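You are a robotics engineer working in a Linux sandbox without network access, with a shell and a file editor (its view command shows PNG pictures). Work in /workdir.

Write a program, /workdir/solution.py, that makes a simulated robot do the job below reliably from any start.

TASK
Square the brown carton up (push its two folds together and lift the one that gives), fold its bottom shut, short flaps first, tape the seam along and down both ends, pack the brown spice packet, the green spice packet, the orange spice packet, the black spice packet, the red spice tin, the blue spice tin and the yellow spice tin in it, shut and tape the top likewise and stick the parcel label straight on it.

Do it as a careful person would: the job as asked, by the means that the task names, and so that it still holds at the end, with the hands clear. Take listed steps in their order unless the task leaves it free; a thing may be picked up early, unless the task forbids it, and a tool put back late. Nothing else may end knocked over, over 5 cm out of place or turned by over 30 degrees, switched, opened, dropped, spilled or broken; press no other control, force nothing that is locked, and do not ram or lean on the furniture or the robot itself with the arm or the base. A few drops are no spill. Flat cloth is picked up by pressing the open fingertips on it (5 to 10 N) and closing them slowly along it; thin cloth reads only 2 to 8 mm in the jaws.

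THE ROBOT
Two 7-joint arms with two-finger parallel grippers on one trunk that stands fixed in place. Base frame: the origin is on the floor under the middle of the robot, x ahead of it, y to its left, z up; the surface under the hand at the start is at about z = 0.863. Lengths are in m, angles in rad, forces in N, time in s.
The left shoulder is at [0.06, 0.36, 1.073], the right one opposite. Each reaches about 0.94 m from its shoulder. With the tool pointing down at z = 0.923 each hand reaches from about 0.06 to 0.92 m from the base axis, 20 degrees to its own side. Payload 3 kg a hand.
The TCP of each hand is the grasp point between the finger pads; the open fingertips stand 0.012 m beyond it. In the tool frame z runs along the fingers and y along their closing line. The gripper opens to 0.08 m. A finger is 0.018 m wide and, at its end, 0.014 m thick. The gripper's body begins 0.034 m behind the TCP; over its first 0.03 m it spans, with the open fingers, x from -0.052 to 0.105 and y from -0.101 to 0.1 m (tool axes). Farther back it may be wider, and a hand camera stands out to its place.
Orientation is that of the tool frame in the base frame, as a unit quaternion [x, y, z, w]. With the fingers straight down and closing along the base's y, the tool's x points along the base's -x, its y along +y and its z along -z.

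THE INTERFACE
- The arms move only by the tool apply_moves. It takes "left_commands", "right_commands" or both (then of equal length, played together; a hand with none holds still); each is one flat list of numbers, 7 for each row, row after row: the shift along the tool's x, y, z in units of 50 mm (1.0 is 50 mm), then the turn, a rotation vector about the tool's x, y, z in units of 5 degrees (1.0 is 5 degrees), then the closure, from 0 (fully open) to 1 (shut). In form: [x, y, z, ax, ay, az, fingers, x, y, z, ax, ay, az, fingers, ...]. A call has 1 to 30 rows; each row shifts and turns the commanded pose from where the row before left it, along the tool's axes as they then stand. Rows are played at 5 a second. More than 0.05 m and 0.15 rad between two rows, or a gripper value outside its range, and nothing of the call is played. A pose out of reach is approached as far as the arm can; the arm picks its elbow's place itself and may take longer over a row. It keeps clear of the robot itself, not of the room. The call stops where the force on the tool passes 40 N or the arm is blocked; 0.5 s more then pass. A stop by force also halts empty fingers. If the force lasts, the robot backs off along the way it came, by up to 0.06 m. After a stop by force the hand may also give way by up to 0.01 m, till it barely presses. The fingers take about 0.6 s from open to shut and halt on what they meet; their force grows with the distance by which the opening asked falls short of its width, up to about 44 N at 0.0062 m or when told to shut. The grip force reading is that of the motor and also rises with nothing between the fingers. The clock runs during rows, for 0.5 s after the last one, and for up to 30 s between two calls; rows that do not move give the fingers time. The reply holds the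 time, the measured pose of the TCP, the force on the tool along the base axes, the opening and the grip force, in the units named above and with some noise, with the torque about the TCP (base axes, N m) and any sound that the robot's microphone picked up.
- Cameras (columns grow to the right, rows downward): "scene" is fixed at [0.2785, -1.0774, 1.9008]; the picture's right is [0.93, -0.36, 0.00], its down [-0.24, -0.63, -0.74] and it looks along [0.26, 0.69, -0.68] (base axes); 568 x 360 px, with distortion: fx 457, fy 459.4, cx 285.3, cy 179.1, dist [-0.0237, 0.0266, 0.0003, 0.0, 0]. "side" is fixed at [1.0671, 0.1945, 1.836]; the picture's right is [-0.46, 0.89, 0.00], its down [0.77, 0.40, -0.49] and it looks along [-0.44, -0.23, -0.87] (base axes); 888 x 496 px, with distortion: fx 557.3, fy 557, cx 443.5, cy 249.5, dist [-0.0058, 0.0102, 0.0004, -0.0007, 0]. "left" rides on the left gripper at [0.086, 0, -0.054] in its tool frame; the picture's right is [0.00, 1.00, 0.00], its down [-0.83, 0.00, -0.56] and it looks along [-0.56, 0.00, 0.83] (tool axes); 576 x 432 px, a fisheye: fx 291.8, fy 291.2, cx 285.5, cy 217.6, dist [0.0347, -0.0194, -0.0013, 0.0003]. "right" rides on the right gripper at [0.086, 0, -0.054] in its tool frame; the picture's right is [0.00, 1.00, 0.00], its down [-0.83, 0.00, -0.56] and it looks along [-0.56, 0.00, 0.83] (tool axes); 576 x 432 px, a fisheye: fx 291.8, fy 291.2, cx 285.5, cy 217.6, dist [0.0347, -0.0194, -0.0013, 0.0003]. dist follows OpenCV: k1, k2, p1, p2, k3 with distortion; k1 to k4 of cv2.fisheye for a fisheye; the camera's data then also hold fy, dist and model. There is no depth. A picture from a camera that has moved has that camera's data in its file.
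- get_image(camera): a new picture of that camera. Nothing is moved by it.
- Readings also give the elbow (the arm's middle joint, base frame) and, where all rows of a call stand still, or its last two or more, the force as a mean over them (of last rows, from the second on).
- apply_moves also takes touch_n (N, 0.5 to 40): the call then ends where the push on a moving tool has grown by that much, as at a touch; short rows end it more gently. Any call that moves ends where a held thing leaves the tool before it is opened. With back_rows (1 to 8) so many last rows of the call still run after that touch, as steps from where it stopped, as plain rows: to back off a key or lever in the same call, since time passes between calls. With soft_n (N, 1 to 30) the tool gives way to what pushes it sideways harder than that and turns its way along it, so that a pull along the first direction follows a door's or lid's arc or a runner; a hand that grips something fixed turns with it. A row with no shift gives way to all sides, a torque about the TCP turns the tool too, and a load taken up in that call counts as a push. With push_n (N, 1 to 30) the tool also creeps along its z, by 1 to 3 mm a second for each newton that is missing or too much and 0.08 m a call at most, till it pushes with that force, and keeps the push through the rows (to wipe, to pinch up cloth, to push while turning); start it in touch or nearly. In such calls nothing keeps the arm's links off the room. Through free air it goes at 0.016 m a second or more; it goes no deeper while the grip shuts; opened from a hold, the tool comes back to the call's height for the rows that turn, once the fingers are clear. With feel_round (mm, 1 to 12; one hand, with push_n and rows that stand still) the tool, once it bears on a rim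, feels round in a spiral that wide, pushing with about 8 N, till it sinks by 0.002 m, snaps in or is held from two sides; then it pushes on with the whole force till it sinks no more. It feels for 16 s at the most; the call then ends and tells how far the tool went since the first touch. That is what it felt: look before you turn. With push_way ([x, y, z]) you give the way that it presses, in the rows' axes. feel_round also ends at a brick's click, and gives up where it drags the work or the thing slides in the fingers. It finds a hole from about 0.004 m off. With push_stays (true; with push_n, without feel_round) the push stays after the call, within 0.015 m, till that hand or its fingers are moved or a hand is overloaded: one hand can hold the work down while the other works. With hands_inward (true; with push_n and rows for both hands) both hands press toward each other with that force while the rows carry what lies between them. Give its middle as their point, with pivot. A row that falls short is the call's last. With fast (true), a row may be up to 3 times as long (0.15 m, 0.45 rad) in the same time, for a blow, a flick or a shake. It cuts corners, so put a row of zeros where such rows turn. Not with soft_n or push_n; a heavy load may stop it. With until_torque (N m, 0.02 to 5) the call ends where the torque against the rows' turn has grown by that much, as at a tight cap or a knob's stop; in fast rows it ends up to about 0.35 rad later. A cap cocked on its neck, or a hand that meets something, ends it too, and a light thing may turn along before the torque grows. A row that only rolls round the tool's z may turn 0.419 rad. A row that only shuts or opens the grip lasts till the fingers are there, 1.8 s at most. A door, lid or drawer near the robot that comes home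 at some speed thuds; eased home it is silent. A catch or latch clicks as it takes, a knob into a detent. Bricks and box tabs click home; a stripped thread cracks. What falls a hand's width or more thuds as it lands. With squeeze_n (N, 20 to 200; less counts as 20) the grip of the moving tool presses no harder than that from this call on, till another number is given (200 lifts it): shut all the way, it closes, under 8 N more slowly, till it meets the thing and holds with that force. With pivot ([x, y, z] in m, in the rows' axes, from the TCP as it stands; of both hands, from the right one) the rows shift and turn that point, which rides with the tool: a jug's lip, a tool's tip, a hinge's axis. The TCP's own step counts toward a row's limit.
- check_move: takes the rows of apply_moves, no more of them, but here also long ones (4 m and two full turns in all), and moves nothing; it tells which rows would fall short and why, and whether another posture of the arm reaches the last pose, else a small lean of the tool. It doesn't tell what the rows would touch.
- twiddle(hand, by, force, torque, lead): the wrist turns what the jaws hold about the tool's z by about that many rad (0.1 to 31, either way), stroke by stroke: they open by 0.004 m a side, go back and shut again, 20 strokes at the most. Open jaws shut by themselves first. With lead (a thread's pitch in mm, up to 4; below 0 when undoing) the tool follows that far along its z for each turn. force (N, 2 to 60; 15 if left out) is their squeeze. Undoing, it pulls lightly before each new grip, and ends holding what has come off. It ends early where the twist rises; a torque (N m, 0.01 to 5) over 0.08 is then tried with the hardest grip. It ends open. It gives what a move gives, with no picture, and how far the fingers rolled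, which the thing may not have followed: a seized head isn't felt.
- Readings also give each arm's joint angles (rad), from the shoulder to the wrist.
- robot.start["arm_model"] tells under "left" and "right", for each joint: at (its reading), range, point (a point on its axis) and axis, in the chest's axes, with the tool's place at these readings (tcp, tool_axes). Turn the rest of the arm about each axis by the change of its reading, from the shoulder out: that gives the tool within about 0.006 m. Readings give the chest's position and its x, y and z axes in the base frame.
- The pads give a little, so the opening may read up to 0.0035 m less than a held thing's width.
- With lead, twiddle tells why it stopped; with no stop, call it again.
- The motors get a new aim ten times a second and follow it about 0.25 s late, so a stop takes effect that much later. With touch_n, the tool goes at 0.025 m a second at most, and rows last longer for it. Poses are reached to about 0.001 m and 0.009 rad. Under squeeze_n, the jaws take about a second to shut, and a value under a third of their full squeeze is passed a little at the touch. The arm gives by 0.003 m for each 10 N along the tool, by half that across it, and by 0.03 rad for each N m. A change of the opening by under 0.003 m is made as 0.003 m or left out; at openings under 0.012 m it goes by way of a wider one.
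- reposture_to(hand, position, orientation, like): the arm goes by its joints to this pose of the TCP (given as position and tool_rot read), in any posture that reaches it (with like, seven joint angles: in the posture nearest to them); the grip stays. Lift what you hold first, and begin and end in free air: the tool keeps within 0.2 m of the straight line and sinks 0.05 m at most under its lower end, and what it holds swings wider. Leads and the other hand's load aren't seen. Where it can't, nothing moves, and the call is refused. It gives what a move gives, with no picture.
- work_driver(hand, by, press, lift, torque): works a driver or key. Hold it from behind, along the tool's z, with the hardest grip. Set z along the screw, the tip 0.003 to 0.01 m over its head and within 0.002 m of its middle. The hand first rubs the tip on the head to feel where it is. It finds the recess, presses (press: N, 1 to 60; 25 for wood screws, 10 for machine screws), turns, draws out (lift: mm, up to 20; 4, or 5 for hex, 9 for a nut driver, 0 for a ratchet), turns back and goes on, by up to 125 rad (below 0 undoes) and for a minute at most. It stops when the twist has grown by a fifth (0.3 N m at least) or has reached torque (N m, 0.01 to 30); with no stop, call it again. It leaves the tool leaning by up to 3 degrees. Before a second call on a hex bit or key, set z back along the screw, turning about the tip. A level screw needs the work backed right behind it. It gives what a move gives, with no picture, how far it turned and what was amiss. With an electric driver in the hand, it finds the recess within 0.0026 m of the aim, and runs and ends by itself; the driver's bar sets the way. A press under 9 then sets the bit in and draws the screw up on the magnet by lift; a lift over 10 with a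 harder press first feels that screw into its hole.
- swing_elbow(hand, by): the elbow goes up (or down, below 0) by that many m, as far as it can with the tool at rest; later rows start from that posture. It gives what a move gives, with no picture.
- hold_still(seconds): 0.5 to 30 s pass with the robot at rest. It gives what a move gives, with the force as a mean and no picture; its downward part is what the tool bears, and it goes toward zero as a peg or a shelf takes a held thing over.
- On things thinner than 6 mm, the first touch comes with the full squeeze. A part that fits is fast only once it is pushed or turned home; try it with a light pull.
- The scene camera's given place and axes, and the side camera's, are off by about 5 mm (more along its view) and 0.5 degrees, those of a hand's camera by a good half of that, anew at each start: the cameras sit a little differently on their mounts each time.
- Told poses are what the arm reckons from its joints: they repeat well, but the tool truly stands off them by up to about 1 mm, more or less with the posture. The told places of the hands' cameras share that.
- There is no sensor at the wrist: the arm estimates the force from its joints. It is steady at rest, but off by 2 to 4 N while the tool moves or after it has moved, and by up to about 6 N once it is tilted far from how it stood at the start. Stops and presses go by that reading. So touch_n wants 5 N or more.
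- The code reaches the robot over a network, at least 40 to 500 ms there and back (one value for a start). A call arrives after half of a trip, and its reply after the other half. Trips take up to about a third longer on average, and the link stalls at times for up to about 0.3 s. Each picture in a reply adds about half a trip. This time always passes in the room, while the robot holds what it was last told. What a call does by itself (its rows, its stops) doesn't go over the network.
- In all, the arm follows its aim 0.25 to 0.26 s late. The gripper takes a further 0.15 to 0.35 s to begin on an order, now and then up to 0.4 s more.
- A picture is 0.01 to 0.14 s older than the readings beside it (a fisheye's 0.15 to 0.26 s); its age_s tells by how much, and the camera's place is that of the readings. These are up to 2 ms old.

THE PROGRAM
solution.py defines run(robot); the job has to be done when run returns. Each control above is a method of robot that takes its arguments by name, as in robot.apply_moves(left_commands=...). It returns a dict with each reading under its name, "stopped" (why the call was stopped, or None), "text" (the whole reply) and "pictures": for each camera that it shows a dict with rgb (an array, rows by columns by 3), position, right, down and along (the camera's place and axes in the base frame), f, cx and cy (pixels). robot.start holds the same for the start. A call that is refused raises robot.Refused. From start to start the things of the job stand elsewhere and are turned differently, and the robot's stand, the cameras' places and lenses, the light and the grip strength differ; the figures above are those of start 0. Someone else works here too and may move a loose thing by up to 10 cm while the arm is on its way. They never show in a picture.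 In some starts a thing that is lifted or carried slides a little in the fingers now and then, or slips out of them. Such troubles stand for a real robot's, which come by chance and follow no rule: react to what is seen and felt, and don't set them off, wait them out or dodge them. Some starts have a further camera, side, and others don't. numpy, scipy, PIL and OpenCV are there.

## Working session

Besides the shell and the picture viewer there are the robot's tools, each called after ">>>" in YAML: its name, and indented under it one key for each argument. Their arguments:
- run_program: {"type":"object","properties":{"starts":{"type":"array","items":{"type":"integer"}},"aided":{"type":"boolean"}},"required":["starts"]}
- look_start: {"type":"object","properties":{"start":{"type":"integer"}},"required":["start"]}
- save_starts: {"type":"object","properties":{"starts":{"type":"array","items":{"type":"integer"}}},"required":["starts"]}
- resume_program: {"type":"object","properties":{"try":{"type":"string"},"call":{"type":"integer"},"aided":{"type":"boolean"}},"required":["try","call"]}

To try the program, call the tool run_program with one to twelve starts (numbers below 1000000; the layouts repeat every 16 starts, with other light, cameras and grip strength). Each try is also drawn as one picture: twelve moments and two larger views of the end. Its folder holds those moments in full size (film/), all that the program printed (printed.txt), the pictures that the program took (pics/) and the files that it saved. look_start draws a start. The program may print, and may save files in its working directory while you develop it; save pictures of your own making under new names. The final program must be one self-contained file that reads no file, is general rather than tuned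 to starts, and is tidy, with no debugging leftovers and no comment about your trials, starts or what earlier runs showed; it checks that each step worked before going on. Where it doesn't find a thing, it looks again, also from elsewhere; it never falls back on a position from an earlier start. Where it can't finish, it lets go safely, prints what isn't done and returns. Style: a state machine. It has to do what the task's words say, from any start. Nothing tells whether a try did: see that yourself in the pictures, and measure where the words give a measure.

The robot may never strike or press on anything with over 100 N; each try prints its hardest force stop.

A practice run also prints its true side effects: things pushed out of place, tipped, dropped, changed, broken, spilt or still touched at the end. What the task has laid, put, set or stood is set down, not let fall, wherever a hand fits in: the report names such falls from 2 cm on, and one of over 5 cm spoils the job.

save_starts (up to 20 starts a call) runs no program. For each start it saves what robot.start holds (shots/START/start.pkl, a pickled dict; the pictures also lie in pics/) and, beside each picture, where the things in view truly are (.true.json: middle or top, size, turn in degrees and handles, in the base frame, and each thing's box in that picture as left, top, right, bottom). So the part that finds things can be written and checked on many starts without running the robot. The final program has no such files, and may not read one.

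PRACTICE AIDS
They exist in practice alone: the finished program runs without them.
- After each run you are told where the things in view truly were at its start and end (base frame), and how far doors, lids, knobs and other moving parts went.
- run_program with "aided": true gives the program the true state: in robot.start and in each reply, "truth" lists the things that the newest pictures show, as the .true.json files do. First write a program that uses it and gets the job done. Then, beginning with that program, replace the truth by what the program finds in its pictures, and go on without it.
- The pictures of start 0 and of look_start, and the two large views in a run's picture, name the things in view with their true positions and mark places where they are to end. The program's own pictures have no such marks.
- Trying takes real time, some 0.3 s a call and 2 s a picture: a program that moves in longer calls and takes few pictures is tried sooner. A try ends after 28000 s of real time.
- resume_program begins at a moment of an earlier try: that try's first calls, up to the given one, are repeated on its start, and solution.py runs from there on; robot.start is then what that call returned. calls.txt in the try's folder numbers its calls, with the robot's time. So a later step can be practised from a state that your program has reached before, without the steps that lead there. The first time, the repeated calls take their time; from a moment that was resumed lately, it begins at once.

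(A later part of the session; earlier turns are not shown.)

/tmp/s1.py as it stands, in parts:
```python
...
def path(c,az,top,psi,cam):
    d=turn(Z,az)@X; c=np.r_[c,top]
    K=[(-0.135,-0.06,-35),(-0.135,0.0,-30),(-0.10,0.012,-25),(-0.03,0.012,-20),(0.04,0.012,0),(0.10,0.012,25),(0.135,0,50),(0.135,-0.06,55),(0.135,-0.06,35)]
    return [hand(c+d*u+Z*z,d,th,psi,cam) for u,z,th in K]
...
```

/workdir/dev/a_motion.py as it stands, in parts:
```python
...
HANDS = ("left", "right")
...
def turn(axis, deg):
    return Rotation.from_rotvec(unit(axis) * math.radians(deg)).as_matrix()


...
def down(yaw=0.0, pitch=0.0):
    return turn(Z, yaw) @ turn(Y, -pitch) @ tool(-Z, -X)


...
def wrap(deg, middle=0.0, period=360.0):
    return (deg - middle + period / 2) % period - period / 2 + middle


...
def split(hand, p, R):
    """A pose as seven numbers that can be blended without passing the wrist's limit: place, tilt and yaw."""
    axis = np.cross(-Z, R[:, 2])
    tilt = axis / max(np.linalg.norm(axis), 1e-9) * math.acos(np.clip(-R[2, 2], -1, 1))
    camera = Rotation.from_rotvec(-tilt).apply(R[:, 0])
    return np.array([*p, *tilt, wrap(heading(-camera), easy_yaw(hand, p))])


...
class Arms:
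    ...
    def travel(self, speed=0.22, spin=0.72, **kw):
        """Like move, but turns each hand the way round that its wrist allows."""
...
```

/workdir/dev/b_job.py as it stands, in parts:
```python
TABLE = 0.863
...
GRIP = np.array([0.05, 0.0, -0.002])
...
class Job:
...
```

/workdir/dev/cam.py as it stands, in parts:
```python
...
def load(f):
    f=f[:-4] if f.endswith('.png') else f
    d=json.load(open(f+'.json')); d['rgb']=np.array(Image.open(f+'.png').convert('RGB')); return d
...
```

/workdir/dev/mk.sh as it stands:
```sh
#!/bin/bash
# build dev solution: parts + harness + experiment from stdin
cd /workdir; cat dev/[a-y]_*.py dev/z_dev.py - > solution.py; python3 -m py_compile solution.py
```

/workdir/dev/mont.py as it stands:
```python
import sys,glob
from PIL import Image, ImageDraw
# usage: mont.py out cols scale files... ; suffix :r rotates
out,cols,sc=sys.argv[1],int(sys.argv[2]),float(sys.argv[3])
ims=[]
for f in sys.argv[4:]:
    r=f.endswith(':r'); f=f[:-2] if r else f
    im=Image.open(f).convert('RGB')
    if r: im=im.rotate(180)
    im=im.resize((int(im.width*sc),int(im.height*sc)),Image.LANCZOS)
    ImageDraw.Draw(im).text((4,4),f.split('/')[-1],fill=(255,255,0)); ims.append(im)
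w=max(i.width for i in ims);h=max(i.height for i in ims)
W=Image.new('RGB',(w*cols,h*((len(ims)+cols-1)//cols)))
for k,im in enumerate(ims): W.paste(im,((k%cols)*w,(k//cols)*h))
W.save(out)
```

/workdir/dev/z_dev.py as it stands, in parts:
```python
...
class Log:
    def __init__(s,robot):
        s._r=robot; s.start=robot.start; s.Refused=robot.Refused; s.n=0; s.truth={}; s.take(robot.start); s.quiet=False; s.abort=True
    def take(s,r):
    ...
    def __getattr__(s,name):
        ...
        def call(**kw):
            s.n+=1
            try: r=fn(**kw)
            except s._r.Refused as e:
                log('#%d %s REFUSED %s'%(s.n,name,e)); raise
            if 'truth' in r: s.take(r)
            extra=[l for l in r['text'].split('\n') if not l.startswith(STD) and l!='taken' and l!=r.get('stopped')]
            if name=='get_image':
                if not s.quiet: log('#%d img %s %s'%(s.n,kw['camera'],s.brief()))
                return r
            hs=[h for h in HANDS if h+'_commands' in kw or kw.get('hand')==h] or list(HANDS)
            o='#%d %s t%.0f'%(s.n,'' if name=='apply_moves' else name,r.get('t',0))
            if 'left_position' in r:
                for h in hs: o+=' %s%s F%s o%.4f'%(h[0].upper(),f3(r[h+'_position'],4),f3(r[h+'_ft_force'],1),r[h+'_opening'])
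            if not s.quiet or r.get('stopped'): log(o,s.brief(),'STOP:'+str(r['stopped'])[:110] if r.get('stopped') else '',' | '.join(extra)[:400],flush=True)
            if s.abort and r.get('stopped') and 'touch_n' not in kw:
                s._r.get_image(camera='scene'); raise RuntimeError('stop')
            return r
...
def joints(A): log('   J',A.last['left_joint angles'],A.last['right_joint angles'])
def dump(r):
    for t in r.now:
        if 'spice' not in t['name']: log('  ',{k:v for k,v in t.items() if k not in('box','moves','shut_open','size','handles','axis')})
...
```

```bash
cd /workdir && python3 - <<'E'
s=open('dev/z_dev.py').read()
s=s.replace("""            if name=='get_image':
""","""            if name=='get_image':
                s.shots.append(dict(tag=s.tag,hand=kw['camera'],pic={k:v for k,v in r['pictures'][kw['camera']].items() if k!='rgb'},truth=r.get('truth'),n=s.n)); pickle.dump(s.shots,open('shots.pkl','wb'))
""").replace("s.quiet=False; s.abort=True","s.quiet=False; s.abort=True; s.shots=[]; s.tag=''")
open('dev/z_dev.py','w').write(s)
E
dev/mk.sh <<'E'
def view(eye,pitch,yaw=0):
    R=down(yaw,pitch-34); return np.array(eye,float)-R@[0.086,0,-0.054],R
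def run(robot):
    r=Log(robot); j=Job(r); A=j.arms; r.abort=False; r.quiet=True
    r.brief=lambda:''
    def shoot(h,tag): r.tag=tag; r.get_image(camera=h)
    A.travel(left=[view([0.40,0.24,1.33],20)],right=[view([0.40,-0.28,1.33],20)])
    for h in HANDS: shoot(h,'near')
    T=list(r.now); g=r.truth['red tape gun']; l=np.array(r.truth['parcel label']['centre'])
    A.travel(left=[view([0.62,0.2,1.27],25)],right=[view([0.58,-0.36,1.27],20)])
    for h in HANDS: shoot(h,'far')
    A.travel(left=[view([0.55,0.36,1.27],25,-100)],right=[view([0.55,-0.42,1.27],25,100)]); joints(A)
    for h in HANDS: shoot(h,'yawed')
    P=[t for t in r.now if 'spice' in t['name'] and t['centre'][0]<0.75][:2]
    G=turn(Z,g['yaw']); o=np.array(g['centre'])-G@[0.097,0.017,0]
    A.travel(right=[(o+G@GRIP+0.15*Z,G@down(0,13),0.05)]); shoot('right','gun')
    A.travel(right=[(l+[-0.06,0,0.12],down(),0.08)]); shoot('right','label')
    for t in P:
        p=np.array([*t['centre'][:2],TABLE+0.038]); R=down(0 if 'tin' in t['name'] else wrap(t['yaw'],-30,180))
        A.travel(left=[(p+0.12*Z,R,0.07)]); shoot('left','item')
E
```

```text
(no output)
```

>>> run_program:
  starts: [37,39,41,42,43,44,45,46,47]
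  aided: true

```text
start 37: the program ran to its end; ended at 24 s after 17 calls; force stops 0; side effects: none; picture: runs/046_start37/film.png
truly, at the start (base frame, m): brown carton middle [0.532, -0.01, 0.865], turned 174.0 degrees; spice packet middle [0.539, 0.234, 0.882], turned -160.0 degrees; brown carton inside top [0.536, 0.034, 0.951], turned 174.0 degrees; spice packet middle [0.582, 0.367, 0.882], turned -21.0 degrees; spice packet middle [0.8, 0.203, 0.882], turned -88.0 degrees; spice packet middle [0.773, 0.385, 0.882], turned 91.0 degrees; spice tin middle [0.456, 0.321, 0.882], turned -41.0 degrees; spice tin middle [0.442, 0.208, 0.882], turned -125.0 degrees; spice tin middle [0.651, 0.256, 0.882], turned 77.0 degrees; parcel label middle [0.687, -0.543, 0.938], turned -96.0 degrees; brown carton left top flap middle [0.558, -0.103, 0.872], turned to 0.0 degrees (shut 90.0, open 0.0); brown carton front top flap middle [0.522, -0.104, 0.865], turned to 0.0 degrees (shut 90.0, open 0.0); brown carton left wall middle [0.567, -0.014, 0.872], turned to 2.0 degrees (shut 90.0, open 0.0); carton leaflet middle [0.9, -0.082, 0.996], turned -98.0 degrees; brown carton left bottom flap middle [0.576, 0.076, 0.872], turned to 0.0 degrees (shut 90.0, open 0.0); brown carton front bottom flap middle [0.541, 0.083, 0.865], turned to 0.0 degrees (shut 90.0, open 0.0)
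truly, at the end (base frame, m): brown carton middle [0.532, -0.01, 0.865], turned 174.0 degrees; spice packet middle [0.539, 0.234, 0.882], turned -160.0 degrees; brown carton inside top [0.536, 0.034, 0.951], turned 174.0 degrees; spice packet middle [0.582, 0.367, 0.882], turned -21.0 degrees; spice packet middle [0.8, 0.203, 0.882], turned -88.0 degrees; spice packet middle [0.773, 0.385, 0.882], turned 91.0 degrees; spice tin middle [0.456, 0.321, 0.882], turned -41.0 degrees; spice tin middle [0.442, 0.208, 0.882], turned -125.0 degrees; spice tin middle [0.651, 0.256, 0.882], turned 77.0 degrees; parcel label middle [0.687, -0.543, 0.938], turned -96.0 degrees; label feeder middle [0.713, -0.546, 0.9], turned -96.0 degrees; red tape gun middle [0.569, -0.419, 0.892], turned 2.0 degrees; brown carton front bottom flap middle [0.541, 0.083, 0.865], turned to 0.0 degrees (shut 90.0, open 0.0); brown carton left bottom flap middle [0.576, 0.076, 0.872], turned to 0.0 degrees (shut 90.0, open 0.0); brown carton back bottom flap middle [0.372, 0.1, 0.875], turned to 0.0 degrees (shut 90.0, open 0.0); brown carton right bottom flap middle [0.337, 0.1, 0.868], turned to -0.0 degrees (shut 90.0, open 0.0)
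truly, parts that move: brown carton left top flap turns from 90 (shut) to 0 (open) degrees: 0 at the start, 0 to 0 on the way, 0 at the end; brown carton front top flap turns from 90 (shut) to 0 (open) degrees: 0 at the start, 0 to 0 on the way, 0 at the end; brown carton left wall turns from 90 (shut) to 0 (open) degrees: 2 at the start, 2 to 2 on the way, 2 at the end; brown carton left bottom flap turns from 90 (shut) to 0 (open) degrees: 0 at the start, 0 to 0 on the way, 0 at the end; brown carton front bottom flap turns from 90 (shut) to 0 (open) degrees: 0 at the start, 0 to 0 on the way, 0 at the end; brown carton back bottom flap turns from 90 (shut) to 0 (open) degrees: 0 at the start, 0 to 0 on the way, 0 at the end; brown carton right bottom flap turns from 90 (shut) to 0 (open) degrees: -0 at the start, -0 to -0 on the way, -0 at the end

start 39: the program ran to its end; ended at 25 s after 17 calls; force stops 0; side effects: none; picture: runs/046_start39/film.png
truly, at the start (base frame, m): brown carton middle [0.656, 0.046, 0.865], turned -88.0 degrees; spice packet middle [0.707, 0.297, 0.882], turned -91.0 degrees; brown carton inside top [0.611, 0.045, 0.951], turned -88.0 degrees; spice packet middle [0.894, 0.273, 0.882], turned 27.0 degrees; spice packet middle [0.767, 0.421, 0.882], turned 178.0 degrees; spice packet middle [0.664, 0.414, 0.882], turned -151.0 degrees; spice tin middle [0.626, 0.216, 0.882], turned 27.0 degrees; spice tin middle [0.478, 0.198, 0.882], turned 113.0 degrees; spice tin middle [0.567, 0.301, 0.882], turned 73.0 degrees; parcel label middle [0.785, -0.483, 0.938], turned -97.0 degrees; brown carton back bottom flap middle [0.568, -0.127, 0.875], turned to 0.0 degrees (shut 90.0, open 0.0); brown carton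 right bottom flap middle [0.573, -0.162, 0.868], turned to -0.0 degrees (shut 90.0, open 0.0); brown carton back wall middle [0.662, -0.123, 0.875], turned to 178.0 degrees (shut 90.0, open 0.0); brown carton right wall middle [0.663, -0.159, 0.868], turned to 2.0 degrees (shut 90.0, open 0.0); brown carton front bottom flap middle [0.562, 0.043, 0.865], turned to 0.0 degrees (shut 90.0, open 0.0); brown carton left bottom flap middle [0.564, 0.078, 0.872], turned to 0.0 degrees (shut 90.0, open 0.0)
truly, at the end (base frame, m): brown carton middle [0.656, 0.046, 0.865], turned -88.0 degrees; spice packet middle [0.707, 0.297, 0.882], turned -91.0 degrees; brown carton inside top [0.611, 0.045, 0.951], turned -88.0 degrees; spice packet middle [0.894, 0.273, 0.882], turned 27.0 degrees; spice packet middle [0.767, 0.421, 0.882], turned 178.0 degrees; spice packet middle [0.664, 0.414, 0.882], turned -151.0 degrees; spice tin middle [0.626, 0.216, 0.882], turned 27.0 degrees; spice tin middle [0.478, 0.198, 0.882], turned 113.0 degrees; spice tin middle [0.567, 0.301, 0.882], turned 73.0 degrees; parcel label middle [0.785, -0.483, 0.938], turned -97.0 degrees; label feeder middle [0.811, -0.486, 0.9], turned -97.0 degrees; red tape gun middle [0.646, -0.315, 0.892], turned 10.0 degrees; brown carton left wall middle [0.654, 0.081, 0.872], turned to 2.0 degrees (shut 90.0, open 0.0); brown carton left top flap middle [0.744, 0.085, 0.872], turned to 0.0 degrees (shut 90.0, open 0.0); brown carton right top flap middle [0.753, -0.155, 0.868], turned to -0.0 degrees (shut 90.0, open 0.0); brown carton left bottom flap middle [0.564, 0.078, 0.872], turned to 0.0 degrees (shut 90.0, open 0.0)
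truly, parts that move: brown carton back bottom flap turns from 90 (shut) to 0 (open) degrees: 0 at the start, 0 to 0 on the way, 0 at the end; brown carton right bottom flap turns from 90 (shut) to 0 (open) degrees: -0 at the start, -0 to -0 on the way, -0 at the end; brown carton back wall turns from 90 (shut) to 0 (open) degrees: 178 at the start, 178 to 178 on the way, 178 at the end; brown carton right wall turns from 90 (shut) to 0 (open) degrees: 2 at the start, 2 to 2 on the way, 2 at the end; brown carton front bottom flap turns from 90 (shut) to 0 (open) degrees: 0 at the start, 0 to 0 on the way, 0 at the end; brown carton left bottom flap turns from 90 (shut) to 0 (open) degrees: 0 at the start, 0 to 0 on the way, 0 at the end; brown carton left top flap turns from 90 (shut) to 0 (open) degrees: 0 at the start, 0 to 0 on the way, 0 at the end; brown carton left wall turns from 90 (shut) to 0 (open) degrees: 2 at the start, 2 to 2 on the way, 2 at the end

start 41: the program ran to its end; ended at 24 s after 17 calls; force stops 0; side effects: none; picture: runs/046_start41/film.png
truly, at the start (base frame, m): brown carton middle [0.523, 0.017, 0.865], turned -170.0 degrees; spice packet middle [0.733, 0.089, 0.882], turned 162.0 degrees; brown carton inside top [0.516, 0.061, 0.951], turned -170.0 degrees; spice packet middle [0.501, 0.277, 0.882], turned 72.0 degrees; spice packet middle [0.704, 0.201, 0.882], turned 146.0 degrees; spice packet middle [0.704, 0.364, 0.882], turned 146.0 degrees; spice tin middle [0.374, 0.256, 0.882], turned 169.0 degrees; spice tin middle [0.604, 0.312, 0.882], turned -57.0 degrees; spice tin middle [0.426, 0.387, 0.882], turned -28.0 degrees; parcel label middle [0.679, -0.554, 0.938], turned -94.0 degrees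; brown carton left top flap middle [0.573, -0.066, 0.872], turned to 0.0 degrees (shut 90.0, open 0.0); brown carton left wall middle [0.558, 0.023, 0.872], turned to 2.0 degrees (shut 90.0, open 0.0); brown carton front top flap middle [0.539, -0.075, 0.865], turned to 0.0 degrees (shut 90.0, open 0.0); brown carton left bottom flap middle [0.543, 0.112, 0.872], turned to 0.0 degrees (shut 90.0, open 0.0); brown carton front bottom flap middle [0.507, 0.109, 0.865], turned to 0.0 degrees (shut 90.0, open 0.0); brown carton back top flap middle [0.372, -0.104, 0.875], turned to 0.0 degrees (shut 90.0, open 0.0)
truly, at the end (base frame, m): brown carton middle [0.523, 0.017, 0.865], turned -170.0 degrees; spice packet middle [0.733, 0.089, 0.882], turned 162.0 degrees; brown carton inside top [0.516, 0.061, 0.951], turned -170.0 degrees; spice packet middle [0.501, 0.277, 0.882], turned 72.0 degrees; spice packet middle [0.704, 0.201, 0.882], turned 146.0 degrees; spice packet middle [0.704, 0.364, 0.882], turned 146.0 degrees; spice tin middle [0.374, 0.256, 0.882], turned 169.0 degrees; spice tin middle [0.604, 0.312, 0.882], turned -57.0 degrees; spice tin middle [0.426, 0.387, 0.882], turned -28.0 degrees; parcel label middle [0.679, -0.554, 0.938], turned -94.0 degrees; label feeder middle [0.705, -0.556, 0.9], turned -94.0 degrees; brown carton left bottom flap middle [0.543, 0.112, 0.872], turned to 0.0 degrees (shut 90.0, open 0.0); brown carton front bottom flap middle [0.507, 0.109, 0.865], turned to 0.0 degrees (shut 90.0, open 0.0); brown carton back bottom flap middle [0.34, 0.08, 0.875], turned to 0.0 degrees (shut 90.0, open 0.0); brown carton left wall middle [0.558, 0.023, 0.872], turned to 2.0 degrees (shut 90.0, open 0.0); brown carton right bottom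 flap middle [0.306, 0.071, 0.868], turned to -0.0 degrees (shut 90.0, open 0.0)
truly, parts that move: brown carton left top flap turns from 90 (shut) to 0 (open) degrees: 0 at the start, 0 to 0 on the way, 0 at the end; brown carton left wall turns from 90 (shut) to 0 (open) degrees: 2 at the start, 2 to 2 on the way, 2 at the end; brown carton front top flap turns from 90 (shut) to 0 (open) degrees: 0 at the start, 0 to 0 on the way, 0 at the end; brown carton left bottom flap turns from 90 (shut) to 0 (open) degrees: 0 at the start, 0 to 0 on the way, 0 at the end; brown carton front bottom flap turns from 90 (shut) to 0 (open) degrees: 0 at the start, 0 to 0 on the way, 0 at the end; brown carton back top flap turns from 90 (shut) to 0 (open) degrees: 0 at the start, 0 to 0 on the way, 0 at the end; brown carton back bottom flap turns from 90 (shut) to 0 (open) degrees: 0 at the start, 0 to 0 on the way, 0 at the end; brown carton right top flap turns from 90 (shut) to 0 (open) degrees: -0 at the start, -0 to -0 on the way, -0 at the end

start 42: the program ran to its end; ended at 28 s after 17 calls; force stops 0; side effects: none; picture: runs/046_start42/film.png
truly, at the start (base frame, m): brown carton middle [0.589, -0.013, 0.865], turned -83.0 degrees; spice packet middle [0.392, 0.288, 0.882], turned 67.0 degrees; brown carton inside top [0.544, -0.019, 0.951], turned -83.0 degrees; spice packet middle [0.592, 0.161, 0.882], turned -166.0 degrees; spice packet middle [0.726, 0.348, 0.882], turned 74.0 degrees; spice packet middle [0.814, 0.129, 0.882], turned 39.0 degrees; spice tin middle [0.616, 0.285, 0.882], turned -92.0 degrees; spice tin middle [0.676, 0.196, 0.882], turned 101.0 degrees; spice tin middle [0.525, 0.281, 0.882], turned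 -117.0 degrees; parcel label middle [0.758, -0.556, 0.938], turned -87.0 degrees; brown carton back bottom flap middle [0.518, -0.194, 0.875], turned to 0.0 degrees (shut 90.0, open 0.0); brown carton back wall middle [0.611, -0.182, 0.875], turned to 178.0 degrees (shut 90.0, open 0.0); brown carton right bottom flap middle [0.526, -0.228, 0.868], turned to -0.0 degrees (shut 90.0, open 0.0); brown carton front bottom flap middle [0.496, -0.025, 0.865], turned to 0.0 degrees (shut 90.0, open 0.0); brown carton left bottom flap middle [0.495, 0.01, 0.872], turned to 0.0 degrees (shut 90.0, open 0.0); brown carton left wall middle [0.584, 0.022, 0.872], turned to 2.0 degrees (shut 90.0, open 0.0)
truly, at the end (base frame, m): brown carton middle [0.589, -0.013, 0.865], turned -83.0 degrees; spice packet middle [0.392, 0.288, 0.882], turned 67.0 degrees; brown carton inside top [0.544, -0.019, 0.951], turned -83.0 degrees; spice packet middle [0.592, 0.161, 0.882], turned -166.0 degrees; spice packet middle [0.726, 0.348, 0.882], turned 74.0 degrees; spice packet middle [0.814, 0.129, 0.882], turned 39.0 degrees; spice tin middle [0.616, 0.285, 0.882], turned -92.0 degrees; spice tin middle [0.676, 0.196, 0.882], turned 101.0 degrees; spice tin middle [0.525, 0.281, 0.882], turned -117.0 degrees; parcel label middle [0.758, -0.556, 0.938], turned -87.0 degrees; label feeder middle [0.784, -0.555, 0.9], turned -87.0 degrees; brown carton left wall middle [0.584, 0.022, 0.872], turned to 2.0 degrees (shut 90.0, open 0.0); brown carton left top flap middle [0.673, 0.033, 0.872], turned to 0.0 degrees (shut 90.0, open 0.0); brown carton left bottom flap middle [0.495, 0.01, 0.872], turned to 0.0 degrees (shut 90.0, open 0.0); brown carton front top flap middle [0.682, -0.001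, 0.865], turned to 0.0 degrees (shut 90.0, open 0.0); brown carton front bottom flap middle [0.496, -0.025, 0.865], turned to 0.0 degrees (shut 90.0, open 0.0)
truly, parts that move: brown carton back bottom flap turns from 90 (shut) to 0 (open) degrees: 0 at the start, 0 to 0 on the way, 0 at the end; brown carton back wall turns from 90 (shut) to 0 (open) degrees: 178 at the start, 178 to 178 on the way, 178 at the end; brown carton right bottom flap turns from 90 (shut) to 0 (open) degrees: -0 at the start, -0 to -0 on the way, -0 at the end; brown carton front bottom flap turns from 90 (shut) to 0 (open) degrees: 0 at the start, 0 to 0 on the way, 0 at the end; brown carton left bottom flap turns from 90 (shut) to 0 (open) degrees: 0 at the start, 0 to 0 on the way, 0 at the end; brown carton left wall turns from 90 (shut) to 0 (open) degrees: 2 at the start, 2 to 2 on the way, 2 at the end; brown carton right top flap turns from 90 (shut) to 0 (open) degrees: -0 at the start, -0 to -0 on the way, -0 at the end; brown carton left top flap turns from 90 (shut) to 0 (open) degrees: 0 at the start, 0 to 0 on the way, 0 at the end

start 43: the program ran to its end; ended at 23 s after 17 calls; force stops 0; side effects: none; picture: runs/046_start43/film.png
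truly, at the start (base frame, m): brown carton middle [0.596, 0.032, 0.865], turned -109.0 degrees; spice packet middle [0.882, 0.293, 0.882], turned -171.0 degrees; brown carton inside top [0.554, 0.046, 0.951], turned -109.0 degrees; spice packet middle [0.487, 0.441, 0.882], turned -3.0 degrees; spice packet middle [0.762, 0.311, 0.882], turned -59.0 degrees; spice packet middle [0.601, 0.336, 0.882], turned 151.0 degrees; spice tin middle [0.557, 0.252, 0.882], turned -176.0 degrees; spice tin middle [0.495, 0.345, 0.882], turned 33.0 degrees; spice tin middle [0.672, 0.216, 0.882], turned -134.0 degrees; parcel label middle [0.68, -0.49, 0.938], turned -106.0 degrees; brown carton front top flap middle [0.685, 0.001, 0.865], turned to 0.0 degrees (shut 90.0, open 0.0); brown carton back wall middle [0.541, -0.129, 0.875], turned to 178.0 degrees (shut 90.0, open 0.0); brown carton back top flap middle [0.63, -0.159, 0.875], turned to 0.0 degrees (shut 90.0, open 0.0); brown carton left wall middle [0.607, 0.065, 0.872], turned to 2.0 degrees (shut 90.0, open 0.0); brown carton left top flap middle [0.692, 0.036, 0.872], turned to 0.0 degrees (shut 90.0, open 0.0); brown carton right wall middle [0.529, -0.163, 0.868], turned to 2.0 degrees (shut 90.0, open 0.0)
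truly, at the end (base frame, m): brown carton middle [0.596, 0.032, 0.865], turned -109.0 degrees; spice packet middle [0.882, 0.293, 0.882], turned -171.0 degrees; brown carton inside top [0.554, 0.046, 0.951], turned -109.0 degrees; spice packet middle [0.487, 0.441, 0.882], turned -3.0 degrees; spice packet middle [0.762, 0.311, 0.882], turned -59.0 degrees; spice packet middle [0.601, 0.336, 0.882], turned 151.0 degrees; spice tin middle [0.557, 0.252, 0.882], turned -176.0 degrees; spice tin middle [0.495, 0.345, 0.882], turned 33.0 degrees; spice tin middle [0.672, 0.216, 0.882], turned -134.0 degrees; parcel label middle [0.68, -0.49, 0.938], turned -106.0 degrees; label feeder middle [0.705, -0.497, 0.9], turned -106.0 degrees; red tape gun middle [0.585, -0.358, 0.892], turned 5.0 degrees; brown carton left bottom flap middle [0.522, 0.094, 0.872], turned to 0.0 degrees (shut 90.0, open 0.0); brown carton left wall middle [0.607, 0.065, 0.872], turned to 2.0 degrees (shut 90.0, open 0.0); brown carton front bottom flap middle [0.507, 0.062, 0.865], turned to 0.0 degrees (shut 90.0, open 0.0); brown carton left top flap middle [0.692, 0.036, 0.872], turned to 0.0 degrees (shut 90.0, open 0.0)
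truly, parts that move: brown carton front top flap turns from 90 (shut) to 0 (open) degrees: 0 at the start, 0 to 0 on the way, 0 at the end; brown carton back wall turns from 90 (shut) to 0 (open) degrees: 178 at the start, 178 to 178 on the way, 178 at the end; brown carton back top flap turns from 90 (shut) to 0 (open) degrees: 0 at the start, 0 to 0 on the way, 0 at the end; brown carton left wall turns from 90 (shut) to 0 (open) degrees: 2 at the start, 2 to 2 on the way, 2 at the end; brown carton left top flap turns from 90 (shut) to 0 (open) degrees: 0 at the start, 0 to 0 on the way, 0 at the end; brown carton right wall turns from 90 (shut) to 0 (open) degrees: 2 at the start, 2 to 2 on the way, 2 at the end; brown carton left bottom flap turns from 90 (shut) to 0 (open) degrees: 0 at the start, 0 to 0 on the way, 0 at the end; brown carton right bottom flap turns from 90 (shut) to 0 (open) degrees: -0 at the start, -0 to -0 on the way, -0 at the end

start 44: the program ran to its end; ended at 22 s after 17 calls; force stops 0; side effects: none; picture: runs/046_start44/film.png
truly, at the start (base frame, m): brown carton middle [0.602, 0.064, 0.865], turned -101.0 degrees; spice packet middle [0.744, 0.444, 0.882], turned 120.0 degrees; brown carton inside top [0.558, 0.072, 0.951], turned -101.0 degrees; spice packet middle [0.47, 0.273, 0.882], turned -100.0 degrees; spice packet middle [0.468, 0.425, 0.882], turned 10.0 degrees; spice packet middle [0.712, 0.275, 0.882], turned -146.0 degrees; spice tin middle [0.392, 0.135, 0.882], turned -170.0 degrees; spice tin middle [0.362, 0.234, 0.882], turned -122.0 degrees; spice tin middle [0.604, 0.298, 0.882], turned -111.0 degrees; parcel label middle [0.671, -0.505, 0.938], turned -93.0 degrees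; brown carton back bottom flap middle [0.479, -0.086, 0.875], turned to 0.0 degrees (shut 90.0, open 0.0); brown carton right bottom flap middle [0.476, -0.121, 0.868], turned to -0.0 degrees (shut 90.0, open 0.0); brown carton back wall middle [0.571, -0.103, 0.875], turned to 178.0 degrees (shut 90.0, open 0.0); brown carton front bottom flap middle [0.51, 0.081, 0.865], turned to 0.0 degrees (shut 90.0, open 0.0); brown carton left bottom flap middle [0.52, 0.115, 0.872], turned to 0.0 degrees (shut 90.0, open 0.0); brown carton left wall middle [0.609, 0.099, 0.872], turned to 2.0 degrees (shut 90.0, open 0.0)
truly, at the end (base frame, m): brown carton middle [0.602, 0.064, 0.865], turned -101.0 degrees; spice packet middle [0.744, 0.444, 0.882], turned 120.0 degrees; brown carton inside top [0.558, 0.072, 0.951], turned -101.0 degrees; spice packet middle [0.47, 0.273, 0.882], turned -100.0 degrees; spice packet middle [0.468, 0.425, 0.882], turned 10.0 degrees; spice packet middle [0.712, 0.275, 0.882], turned -146.0 degrees; spice tin middle [0.392, 0.135, 0.882], turned -170.0 degrees; spice tin middle [0.362, 0.234, 0.882], turned -122.0 degrees; spice tin middle [0.604, 0.298, 0.882], turned -111.0 degrees; parcel label middle [0.671, -0.505, 0.938], turned -93.0 degrees; label feeder middle [0.697, -0.506, 0.9], turned -93.0 degrees; brown carton left bottom flap middle [0.52, 0.115, 0.872], turned to 0.0 degrees (shut 90.0, open 0.0); red tape gun middle [0.564, -0.334, 0.892], turned -3.0 degrees; brown carton front bottom flap middle [0.51, 0.081, 0.865], turned to 0.0 degrees (shut 90.0, open 0.0); brown carton left wall middle [0.609, 0.099, 0.872], turned to 2.0 degrees (shut 90.0, open 0.0); brown carton left top flap middle [0.697, 0.082, 0.872],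 turned to 0.0 degrees (shut 90.0, open 0.0)
truly, parts that move: brown carton back bottom flap turns from 90 (shut) to 0 (open) degrees: 0 at the start, 0 to 0 on the way, 0 at the end; brown carton right bottom flap turns from 90 (shut) to 0 (open) degrees: -0 at the start, -0 to -0 on the way, -0 at the end; brown carton back wall turns from 90 (shut) to 0 (open) degrees: 178 at the start, 178 to 178 on the way, 178 at the end; brown carton front bottom flap turns from 90 (shut) to 0 (open) degrees: 0 at the start, 0 to 0 on the way, 0 at the end; brown carton left bottom flap turns from 90 (shut) to 0 (open) degrees: 0 at the start, 0 to 0 on the way, 0 at the end; brown carton left wall turns from 90 (shut) to 0 (open) degrees: 2 at the start, 2 to 2 on the way, 2 at the end; brown carton left top flap turns from 90 (shut) to 0 (open) degrees: 0 at the start, 0 to 0 on the way, 0 at the end; brown carton front top flap turns from 90 (shut) to 0 (open) degrees: 0 at the start, 0 to 0 on the way, 0 at the end

start 45: the program ran to its end; ended at 25 s after 17 calls; force stops 0; side effects: none; picture: runs/046_start45/film.png
truly, at the start (base frame, m): brown carton middle [0.66, -0.015, 0.865], turned -94.0 degrees; spice packet middle [0.698, 0.412, 0.882], turned -110.0 degrees; brown carton inside top [0.616, -0.012, 0.951], turned -94.0 degrees; spice packet middle [0.385, 0.196, 0.882], turned -85.0 degrees; spice packet middle [0.552, 0.324, 0.882], turned 158.0 degrees; spice packet middle [0.877, 0.267, 0.882], turned 15.0 degrees; spice tin middle [0.707, 0.309, 0.882], turned -158.0 degrees; spice tin middle [0.514, 0.207, 0.882], turned 66.0 degrees; spice tin middle [0.603, 0.212, 0.882], turned 60.0 degrees; parcel label middle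 [0.691, -0.551, 0.938], turned -88.0 degrees; brown carton back wall middle [0.65, -0.184, 0.875], turned to 178.0 degrees (shut 90.0, open 0.0); brown carton back top flap middle [0.743, -0.19, 0.875], turned to 0.0 degrees (shut 90.0, open 0.0); brown carton back bottom flap middle [0.556, -0.178, 0.875], turned to 0.0 degrees (shut 90.0, open 0.0); brown carton right bottom flap middle [0.558, -0.214, 0.868], turned to -0.0 degrees (shut 90.0, open 0.0); red tape gun middle [0.605, -0.378, 0.892], turned 12.0 degrees; brown carton front top flap middle [0.754, -0.02, 0.865], turned to 0.0 degrees (shut 90.0, open 0.0)
truly, at the end (base frame, m): brown carton middle [0.66, -0.015, 0.865], turned -94.0 degrees; spice packet middle [0.698, 0.412, 0.882], turned -110.0 degrees; brown carton inside top [0.616, -0.012, 0.951], turned -94.0 degrees; spice packet middle [0.385, 0.196, 0.882], turned -85.0 degrees; spice packet middle [0.552, 0.324, 0.882], turned 158.0 degrees; spice packet middle [0.877, 0.267, 0.882], turned 15.0 degrees; spice tin middle [0.707, 0.309, 0.882], turned -158.0 degrees; spice tin middle [0.514, 0.207, 0.882], turned 66.0 degrees; spice tin middle [0.603, 0.212, 0.882], turned 60.0 degrees; parcel label middle [0.691, -0.551, 0.938], turned -88.0 degrees; label feeder middle [0.717, -0.55, 0.9], turned -88.0 degrees; red tape gun middle [0.605, -0.378, 0.892], turned 12.0 degrees; brown carton left bottom flap middle [0.573, 0.026, 0.872], turned to 0.0 degrees (shut 90.0, open 0.0); brown carton front bottom flap middle [0.567, -0.009, 0.865], turned to 0.0 degrees (shut 90.0, open 0.0); brown carton left wall middle [0.663, 0.021, 0.872], turned to 2.0 degrees (shut 90.0, open 0.0); brown carton right top flap middle [0.737, -0.225, 0.868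], turned to -0.0 degrees (shut 90.0, open 0.0)
truly, parts that move: brown carton back wall turns from 90 (shut) to 0 (open) degrees: 178 at the start, 178 to 178 on the way, 178 at the end; brown carton back top flap turns from 90 (shut) to 0 (open) degrees: 0 at the start, 0 to 0 on the way, 0 at the end; brown carton back bottom flap turns from 90 (shut) to 0 (open) degrees: 0 at the start, 0 to 0 on the way, 0 at the end; brown carton right bottom flap turns from 90 (shut) to 0 (open) degrees: -0 at the start, -0 to -0 on the way, -0 at the end; brown carton front top flap turns from 90 (shut) to 0 (open) degrees: 0 at the start, 0 to 0 on the way, 0 at the end; brown carton left wall turns from 90 (shut) to 0 (open) degrees: 2 at the start, 2 to 2 on the way, 2 at the end; brown carton left bottom flap turns from 90 (shut) to 0 (open) degrees: 0 at the start, 0 to 0 on the way, 0 at the end; brown carton right top flap turns from 90 (shut) to 0 (open) degrees: -0 at the start, -0 to -0 on the way, -0 at the end

start 46: the program crashed; ended at 4 s after 3 calls; force stops 0; side effects: none; picture: runs/046_start46/film.png
truly, at the start (base frame, m): brown carton middle [0.636, -0.056, 0.865], turned -80.0 degrees; spice packet middle [0.773, 0.138, 0.882], turned 167.0 degrees; brown carton inside top [0.593, -0.064, 0.951], turned -80.0 degrees; spice packet middle [0.828, 0.215, 0.882], turned 14.0 degrees; spice packet middle [0.415, 0.107, 0.882], turned 137.0 degrees; spice packet middle [0.704, 0.316, 0.882], turned -113.0 degrees; spice tin middle [0.676, 0.222, 0.882], turned -61.0 degrees; spice tin middle [0.581, 0.179, 0.882], turned -94.0 degrees; spice tin middle [0.561, 0.303, 0.882], turned -105.0 degrees; parcel label middle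 [0.676, -0.613, 0.938], turned -89.0 degrees; brown carton back bottom flap middle [0.574, -0.24, 0.875], turned to 0.0 degrees (shut 90.0, open 0.0); brown carton back wall middle [0.666, -0.223, 0.875], turned to 178.0 degrees (shut 90.0, open 0.0); brown carton right bottom flap middle [0.584, -0.274, 0.868], turned to -0.0 degrees (shut 90.0, open 0.0); brown carton right wall middle [0.672, -0.258, 0.868], turned to 2.0 degrees (shut 90.0, open 0.0); brown carton back top flap middle [0.758, -0.207, 0.875], turned to 0.0 degrees (shut 90.0, open 0.0); brown carton right top flap middle [0.761, -0.242, 0.868], turned to -0.0 degrees (shut 90.0, open 0.0)
truly, at the end (base frame, m): brown carton middle [0.636, -0.056, 0.865], turned -80.0 degrees; spice packet middle [0.773, 0.138, 0.882], turned 167.0 degrees; brown carton inside top [0.593, -0.064, 0.951], turned -80.0 degrees; spice packet middle [0.828, 0.215, 0.882], turned 14.0 degrees; spice packet middle [0.415, 0.107, 0.882], turned 137.0 degrees; spice packet middle [0.704, 0.316, 0.882], turned -113.0 degrees; spice tin middle [0.676, 0.222, 0.882], turned -61.0 degrees; spice tin middle [0.581, 0.179, 0.882], turned -94.0 degrees; spice tin middle [0.561, 0.303, 0.882], turned -105.0 degrees; parcel label middle [0.676, -0.613, 0.938], turned -89.0 degrees; brown carton back bottom flap middle [0.574, -0.24, 0.875], turned to 0.0 degrees (shut 90.0, open 0.0); brown carton right bottom flap middle [0.584, -0.274, 0.868], turned to -0.0 degrees (shut 90.0, open 0.0); brown carton back wall middle [0.666, -0.223, 0.875], turned to 178.0 degrees (shut 90.0, open 0.0); brown carton right wall middle [0.672, -0.258, 0.868], turned to 2.0 degrees (shut 90.0, open 0.0); brown carton front bottom flap middle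 [0.544, -0.072, 0.865], turned to 0.0 degrees (shut 90.0, open 0.0)
truly, parts that move: brown carton back bottom flap turns from 90 (shut) to 0 (open) degrees: 0 at the start, 0 to 0 on the way, 0 at the end; brown carton back wall turns from 90 (shut) to 0 (open) degrees: 178 at the start, 178 to 178 on the way, 178 at the end; brown carton right bottom flap turns from 90 (shut) to 0 (open) degrees: -0 at the start, -0 to -0 on the way, -0 at the end; brown carton right wall turns from 90 (shut) to 0 (open) degrees: 2 at the start, 2 to 2 on the way, 2 at the end; brown carton back top flap turns from 90 (shut) to 0 (open) degrees: 0 at the start, 0 to 0 on the way, 0 at the end; brown carton right top flap turns from 90 (shut) to 0 (open) degrees: -0 at the start, -0 to -0 on the way, -0 at the end; brown carton front bottom flap turns from 90 (shut) to 0 (open) degrees: 0 at the start, 0 to 0 on the way, 0 at the end
Traceback (most recent call last):
  File "solution.py", line 421, in run
    T=list(r.now); g=r.truth['red tape gun']; l=np.array(r.truth['parcel label']['centre'])
                     ~~~~~~~^^^^^^^^^^^^^^^^
KeyError: 'red tape gun'

start 47: the program ran to its end; ended at 21 s after 17 calls; force stops 0; side effects: none; picture: runs/046_start47/film.png
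truly, at the start (base frame, m): brown carton middle [0.717, 0.068, 0.865], turned -112.0 degrees; spice packet middle [0.812, 0.264, 0.882], turned -168.0 degrees; brown carton inside top [0.676, 0.085, 0.951], turned -112.0 degrees; spice packet middle [0.691, 0.396, 0.882], turned -150.0 degrees; spice packet middle [0.856, 0.394, 0.882], turned 54.0 degrees; spice packet middle [0.924, 0.271, 0.882], turned 106.0 degrees; spice tin middle [0.586, 0.283, 0.882], turned -41.0 degrees; spice tin middle [0.529, 0.142, 0.882], turned 144.0 degrees; spice tin middle [0.525, 0.411, 0.882], turned 77.0 degrees; parcel label middle [0.717, -0.557, 0.938], turned -87.0 degrees; brown carton back wall middle [0.652, -0.089, 0.875], turned to 178.0 degrees (shut 90.0, open 0.0); brown carton right wall middle [0.639, -0.122, 0.868], turned to 2.0 degrees (shut 90.0, open 0.0); brown carton back top flap middle [0.739, -0.125, 0.875], turned to 0.0 degrees (shut 90.0, open 0.0); brown carton back bottom flap middle [0.566, -0.054, 0.875], turned to 0.0 degrees (shut 90.0, open 0.0); brown carton right top flap middle [0.722, -0.156, 0.868], turned to -0.0 degrees (shut 90.0, open 0.0); brown carton right bottom flap middle [0.556, -0.088, 0.868], turned to -0.0 degrees (shut 90.0, open 0.0)
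truly, at the end (base frame, m): brown carton middle [0.717, 0.068, 0.865], turned -112.0 degrees; spice packet middle [0.812, 0.264, 0.882], turned -168.0 degrees; brown carton inside top [0.676, 0.085, 0.951], turned -112.0 degrees; spice packet middle [0.691, 0.396, 0.882], turned -150.0 degrees; spice packet middle [0.856, 0.394, 0.882], turned 54.0 degrees; spice packet middle [0.924, 0.271, 0.882], turned 106.0 degrees; spice tin middle [0.586, 0.283, 0.882], turned -41.0 degrees; spice tin middle [0.529, 0.142, 0.882], turned 144.0 degrees; spice tin middle [0.525, 0.411, 0.882], turned 77.0 degrees; parcel label middle [0.717, -0.557, 0.938], turned -87.0 degrees; label feeder middle [0.743, -0.555, 0.9], turned -87.0 degrees; brown carton left bottom flap middle [0.647, 0.134, 0.872], turned to 0.0 degrees (shut 90.0, open 0.0); brown carton front bottom flap middle [0.63, 0.103, 0.865], turned to 0.0 degrees (shut 90.0, open 0.0); red tape gun middle [0.646, -0.37, 0.892], turned 5.0 degrees; brown carton left wall middle [0.73, 0.1, 0.872], turned to 2.0 degrees (shut 90.0, open 0.0); brown carton left top flap middle [0.813, 0.066, 0.872], turned to 0.0 degrees (shut 90.0, open 0.0)
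truly, parts that move: brown carton back wall turns from 90 (shut) to 0 (open) degrees: 178 at the start, 178 to 178 on the way, 178 at the end; brown carton right wall turns from 90 (shut) to 0 (open) degrees: 2 at the start, 2 to 2 on the way, 2 at the end; brown carton back top flap turns from 90 (shut) to 0 (open) degrees: 0 at the start, 0 to 0 on the way, 0 at the end; brown carton back bottom flap turns from 90 (shut) to 0 (open) degrees: 0 at the start, 0 to 0 on the way, 0 at the end; brown carton right top flap turns from 90 (shut) to 0 (open) degrees: -0 at the start, -0 to -0 on the way, -0 at the end; brown carton right bottom flap turns from 90 (shut) to 0 (open) degrees: -0 at the start, -0 to -0 on the way, -0 at the end; brown carton left bottom flap turns from 90 (shut) to 0 (open) degrees: 0 at the start, 0 to 0 on the way, 0 at the end; brown carton front bottom flap turns from 90 (shut) to 0 (open) degrees: 0 at the start, 0 to 0 on the way, 0 at the end
```

```bash
cd /workdir
cat > dev/data.py <<'E'
import pickle,glob,os,numpy as np
from PIL import Image
def shots(d):
    S=pickle.load(open(d+'/shots.pkl','rb'))
    F=sorted((f for f in glob.glob(d+'/pics/*.png') if not os.path.basename(f).startswith('000_')),key=lambda f:int(os.path.basename(f).split('_')[0]))
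    F=F[len(F)-len(S):] if len(F)>=len(S) else F
    for s,f in zip(S,F):
        assert f.endswith(s['hand']+'.png'),(f,s['hand'])
        s['file']=f
    return S
def pic(s): return dict(s['pic'],rgb=np.array(Image.open(s['file']).convert('RGB')))
RUNS=[os.path.dirname(f) for f in sorted(glob.glob('/workdir/runs/04[346]_*/shots.pkl'))]
def truth(S,tags=('near','far','yawed','gun','label')):
    T={}
    for s in S:
        if s['tag'] not in tags: break
        for t in s['truth'] or []:
            if 'centre' in t:
                k=T.setdefault(t['name'],[])
                if not any(np.linalg.norm(np.subtract(t['centre'],u['centre']))<0.004 for u in k): k.append(t)
    return T
E
python3 - <<'E'
import sys; sys.path.insert(0,'/workdir/dev')
from data import *
for d in RUNS:
    S=shots(d); T=truth(S)
    print(d[-11:],len(S),[ (k[:14],[round(x,3) for x in T[k][0]['centre']],T[k][0].get('yaw'),T[k][0]['size']) for k in T if k in('carton leaflet',)], [k for k in T if 'carton' not in k and 'spice' not in k])
E
python3 dev/mont.py v/a.png 3 0.9 $(ls runs/046_start43/pics/0*_{left,right}.png | grep -v 000_ | sort | head -9 | sed 's/$/:r/')
```

```text
043_start16 20 [] ['parcel label', 'red tape gun', 'label feeder']
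044_start17 23 [] ['parcel label', 'red tape gun', 'label feeder']
044_start18 21 [] ['parcel label', 'red tape gun', 'label feeder']
044_start19 23 [('carton leaflet', [0.977, 0.035, 0.996], -96.0, [0.42, 0.193, 0.265])] ['parcel label', 'red tape gun', 'label feeder']
044_start20 23 [] ['parcel label', 'red tape gun', 'label feeder']
044_start22 23 [] ['parcel label', 'red tape gun', 'label feeder']
044_start24 23 [] ['parcel label', 'red tape gun', 'label feeder']
046_start37 10 [] ['parcel label', 'red tape gun', 'label feeder']
046_start39 10 [] ['parcel label', 'red tape gun', 'label feeder']
046_start41 10 [('carton leaflet', [0.946, 0.042, 0.996], -91.0, [0.42, 0.193, 0.265])] ['parcel label', 'red tape gun', 'label feeder']
046_start42 10 [] ['parcel label', 'red tape gun', 'label feeder']
046_start43 10 [] ['parcel label', 'red tape gun', 'label feeder']
046_start44 10 [] ['parcel label', 'red tape gun', 'label feeder']
046_start45 10 [] ['parcel label', 'red tape gun', 'label feeder']
046_start46 2 [] ['parcel label']
046_start47 10 [] ['parcel label', 'red tape gun', 'label feeder']
```

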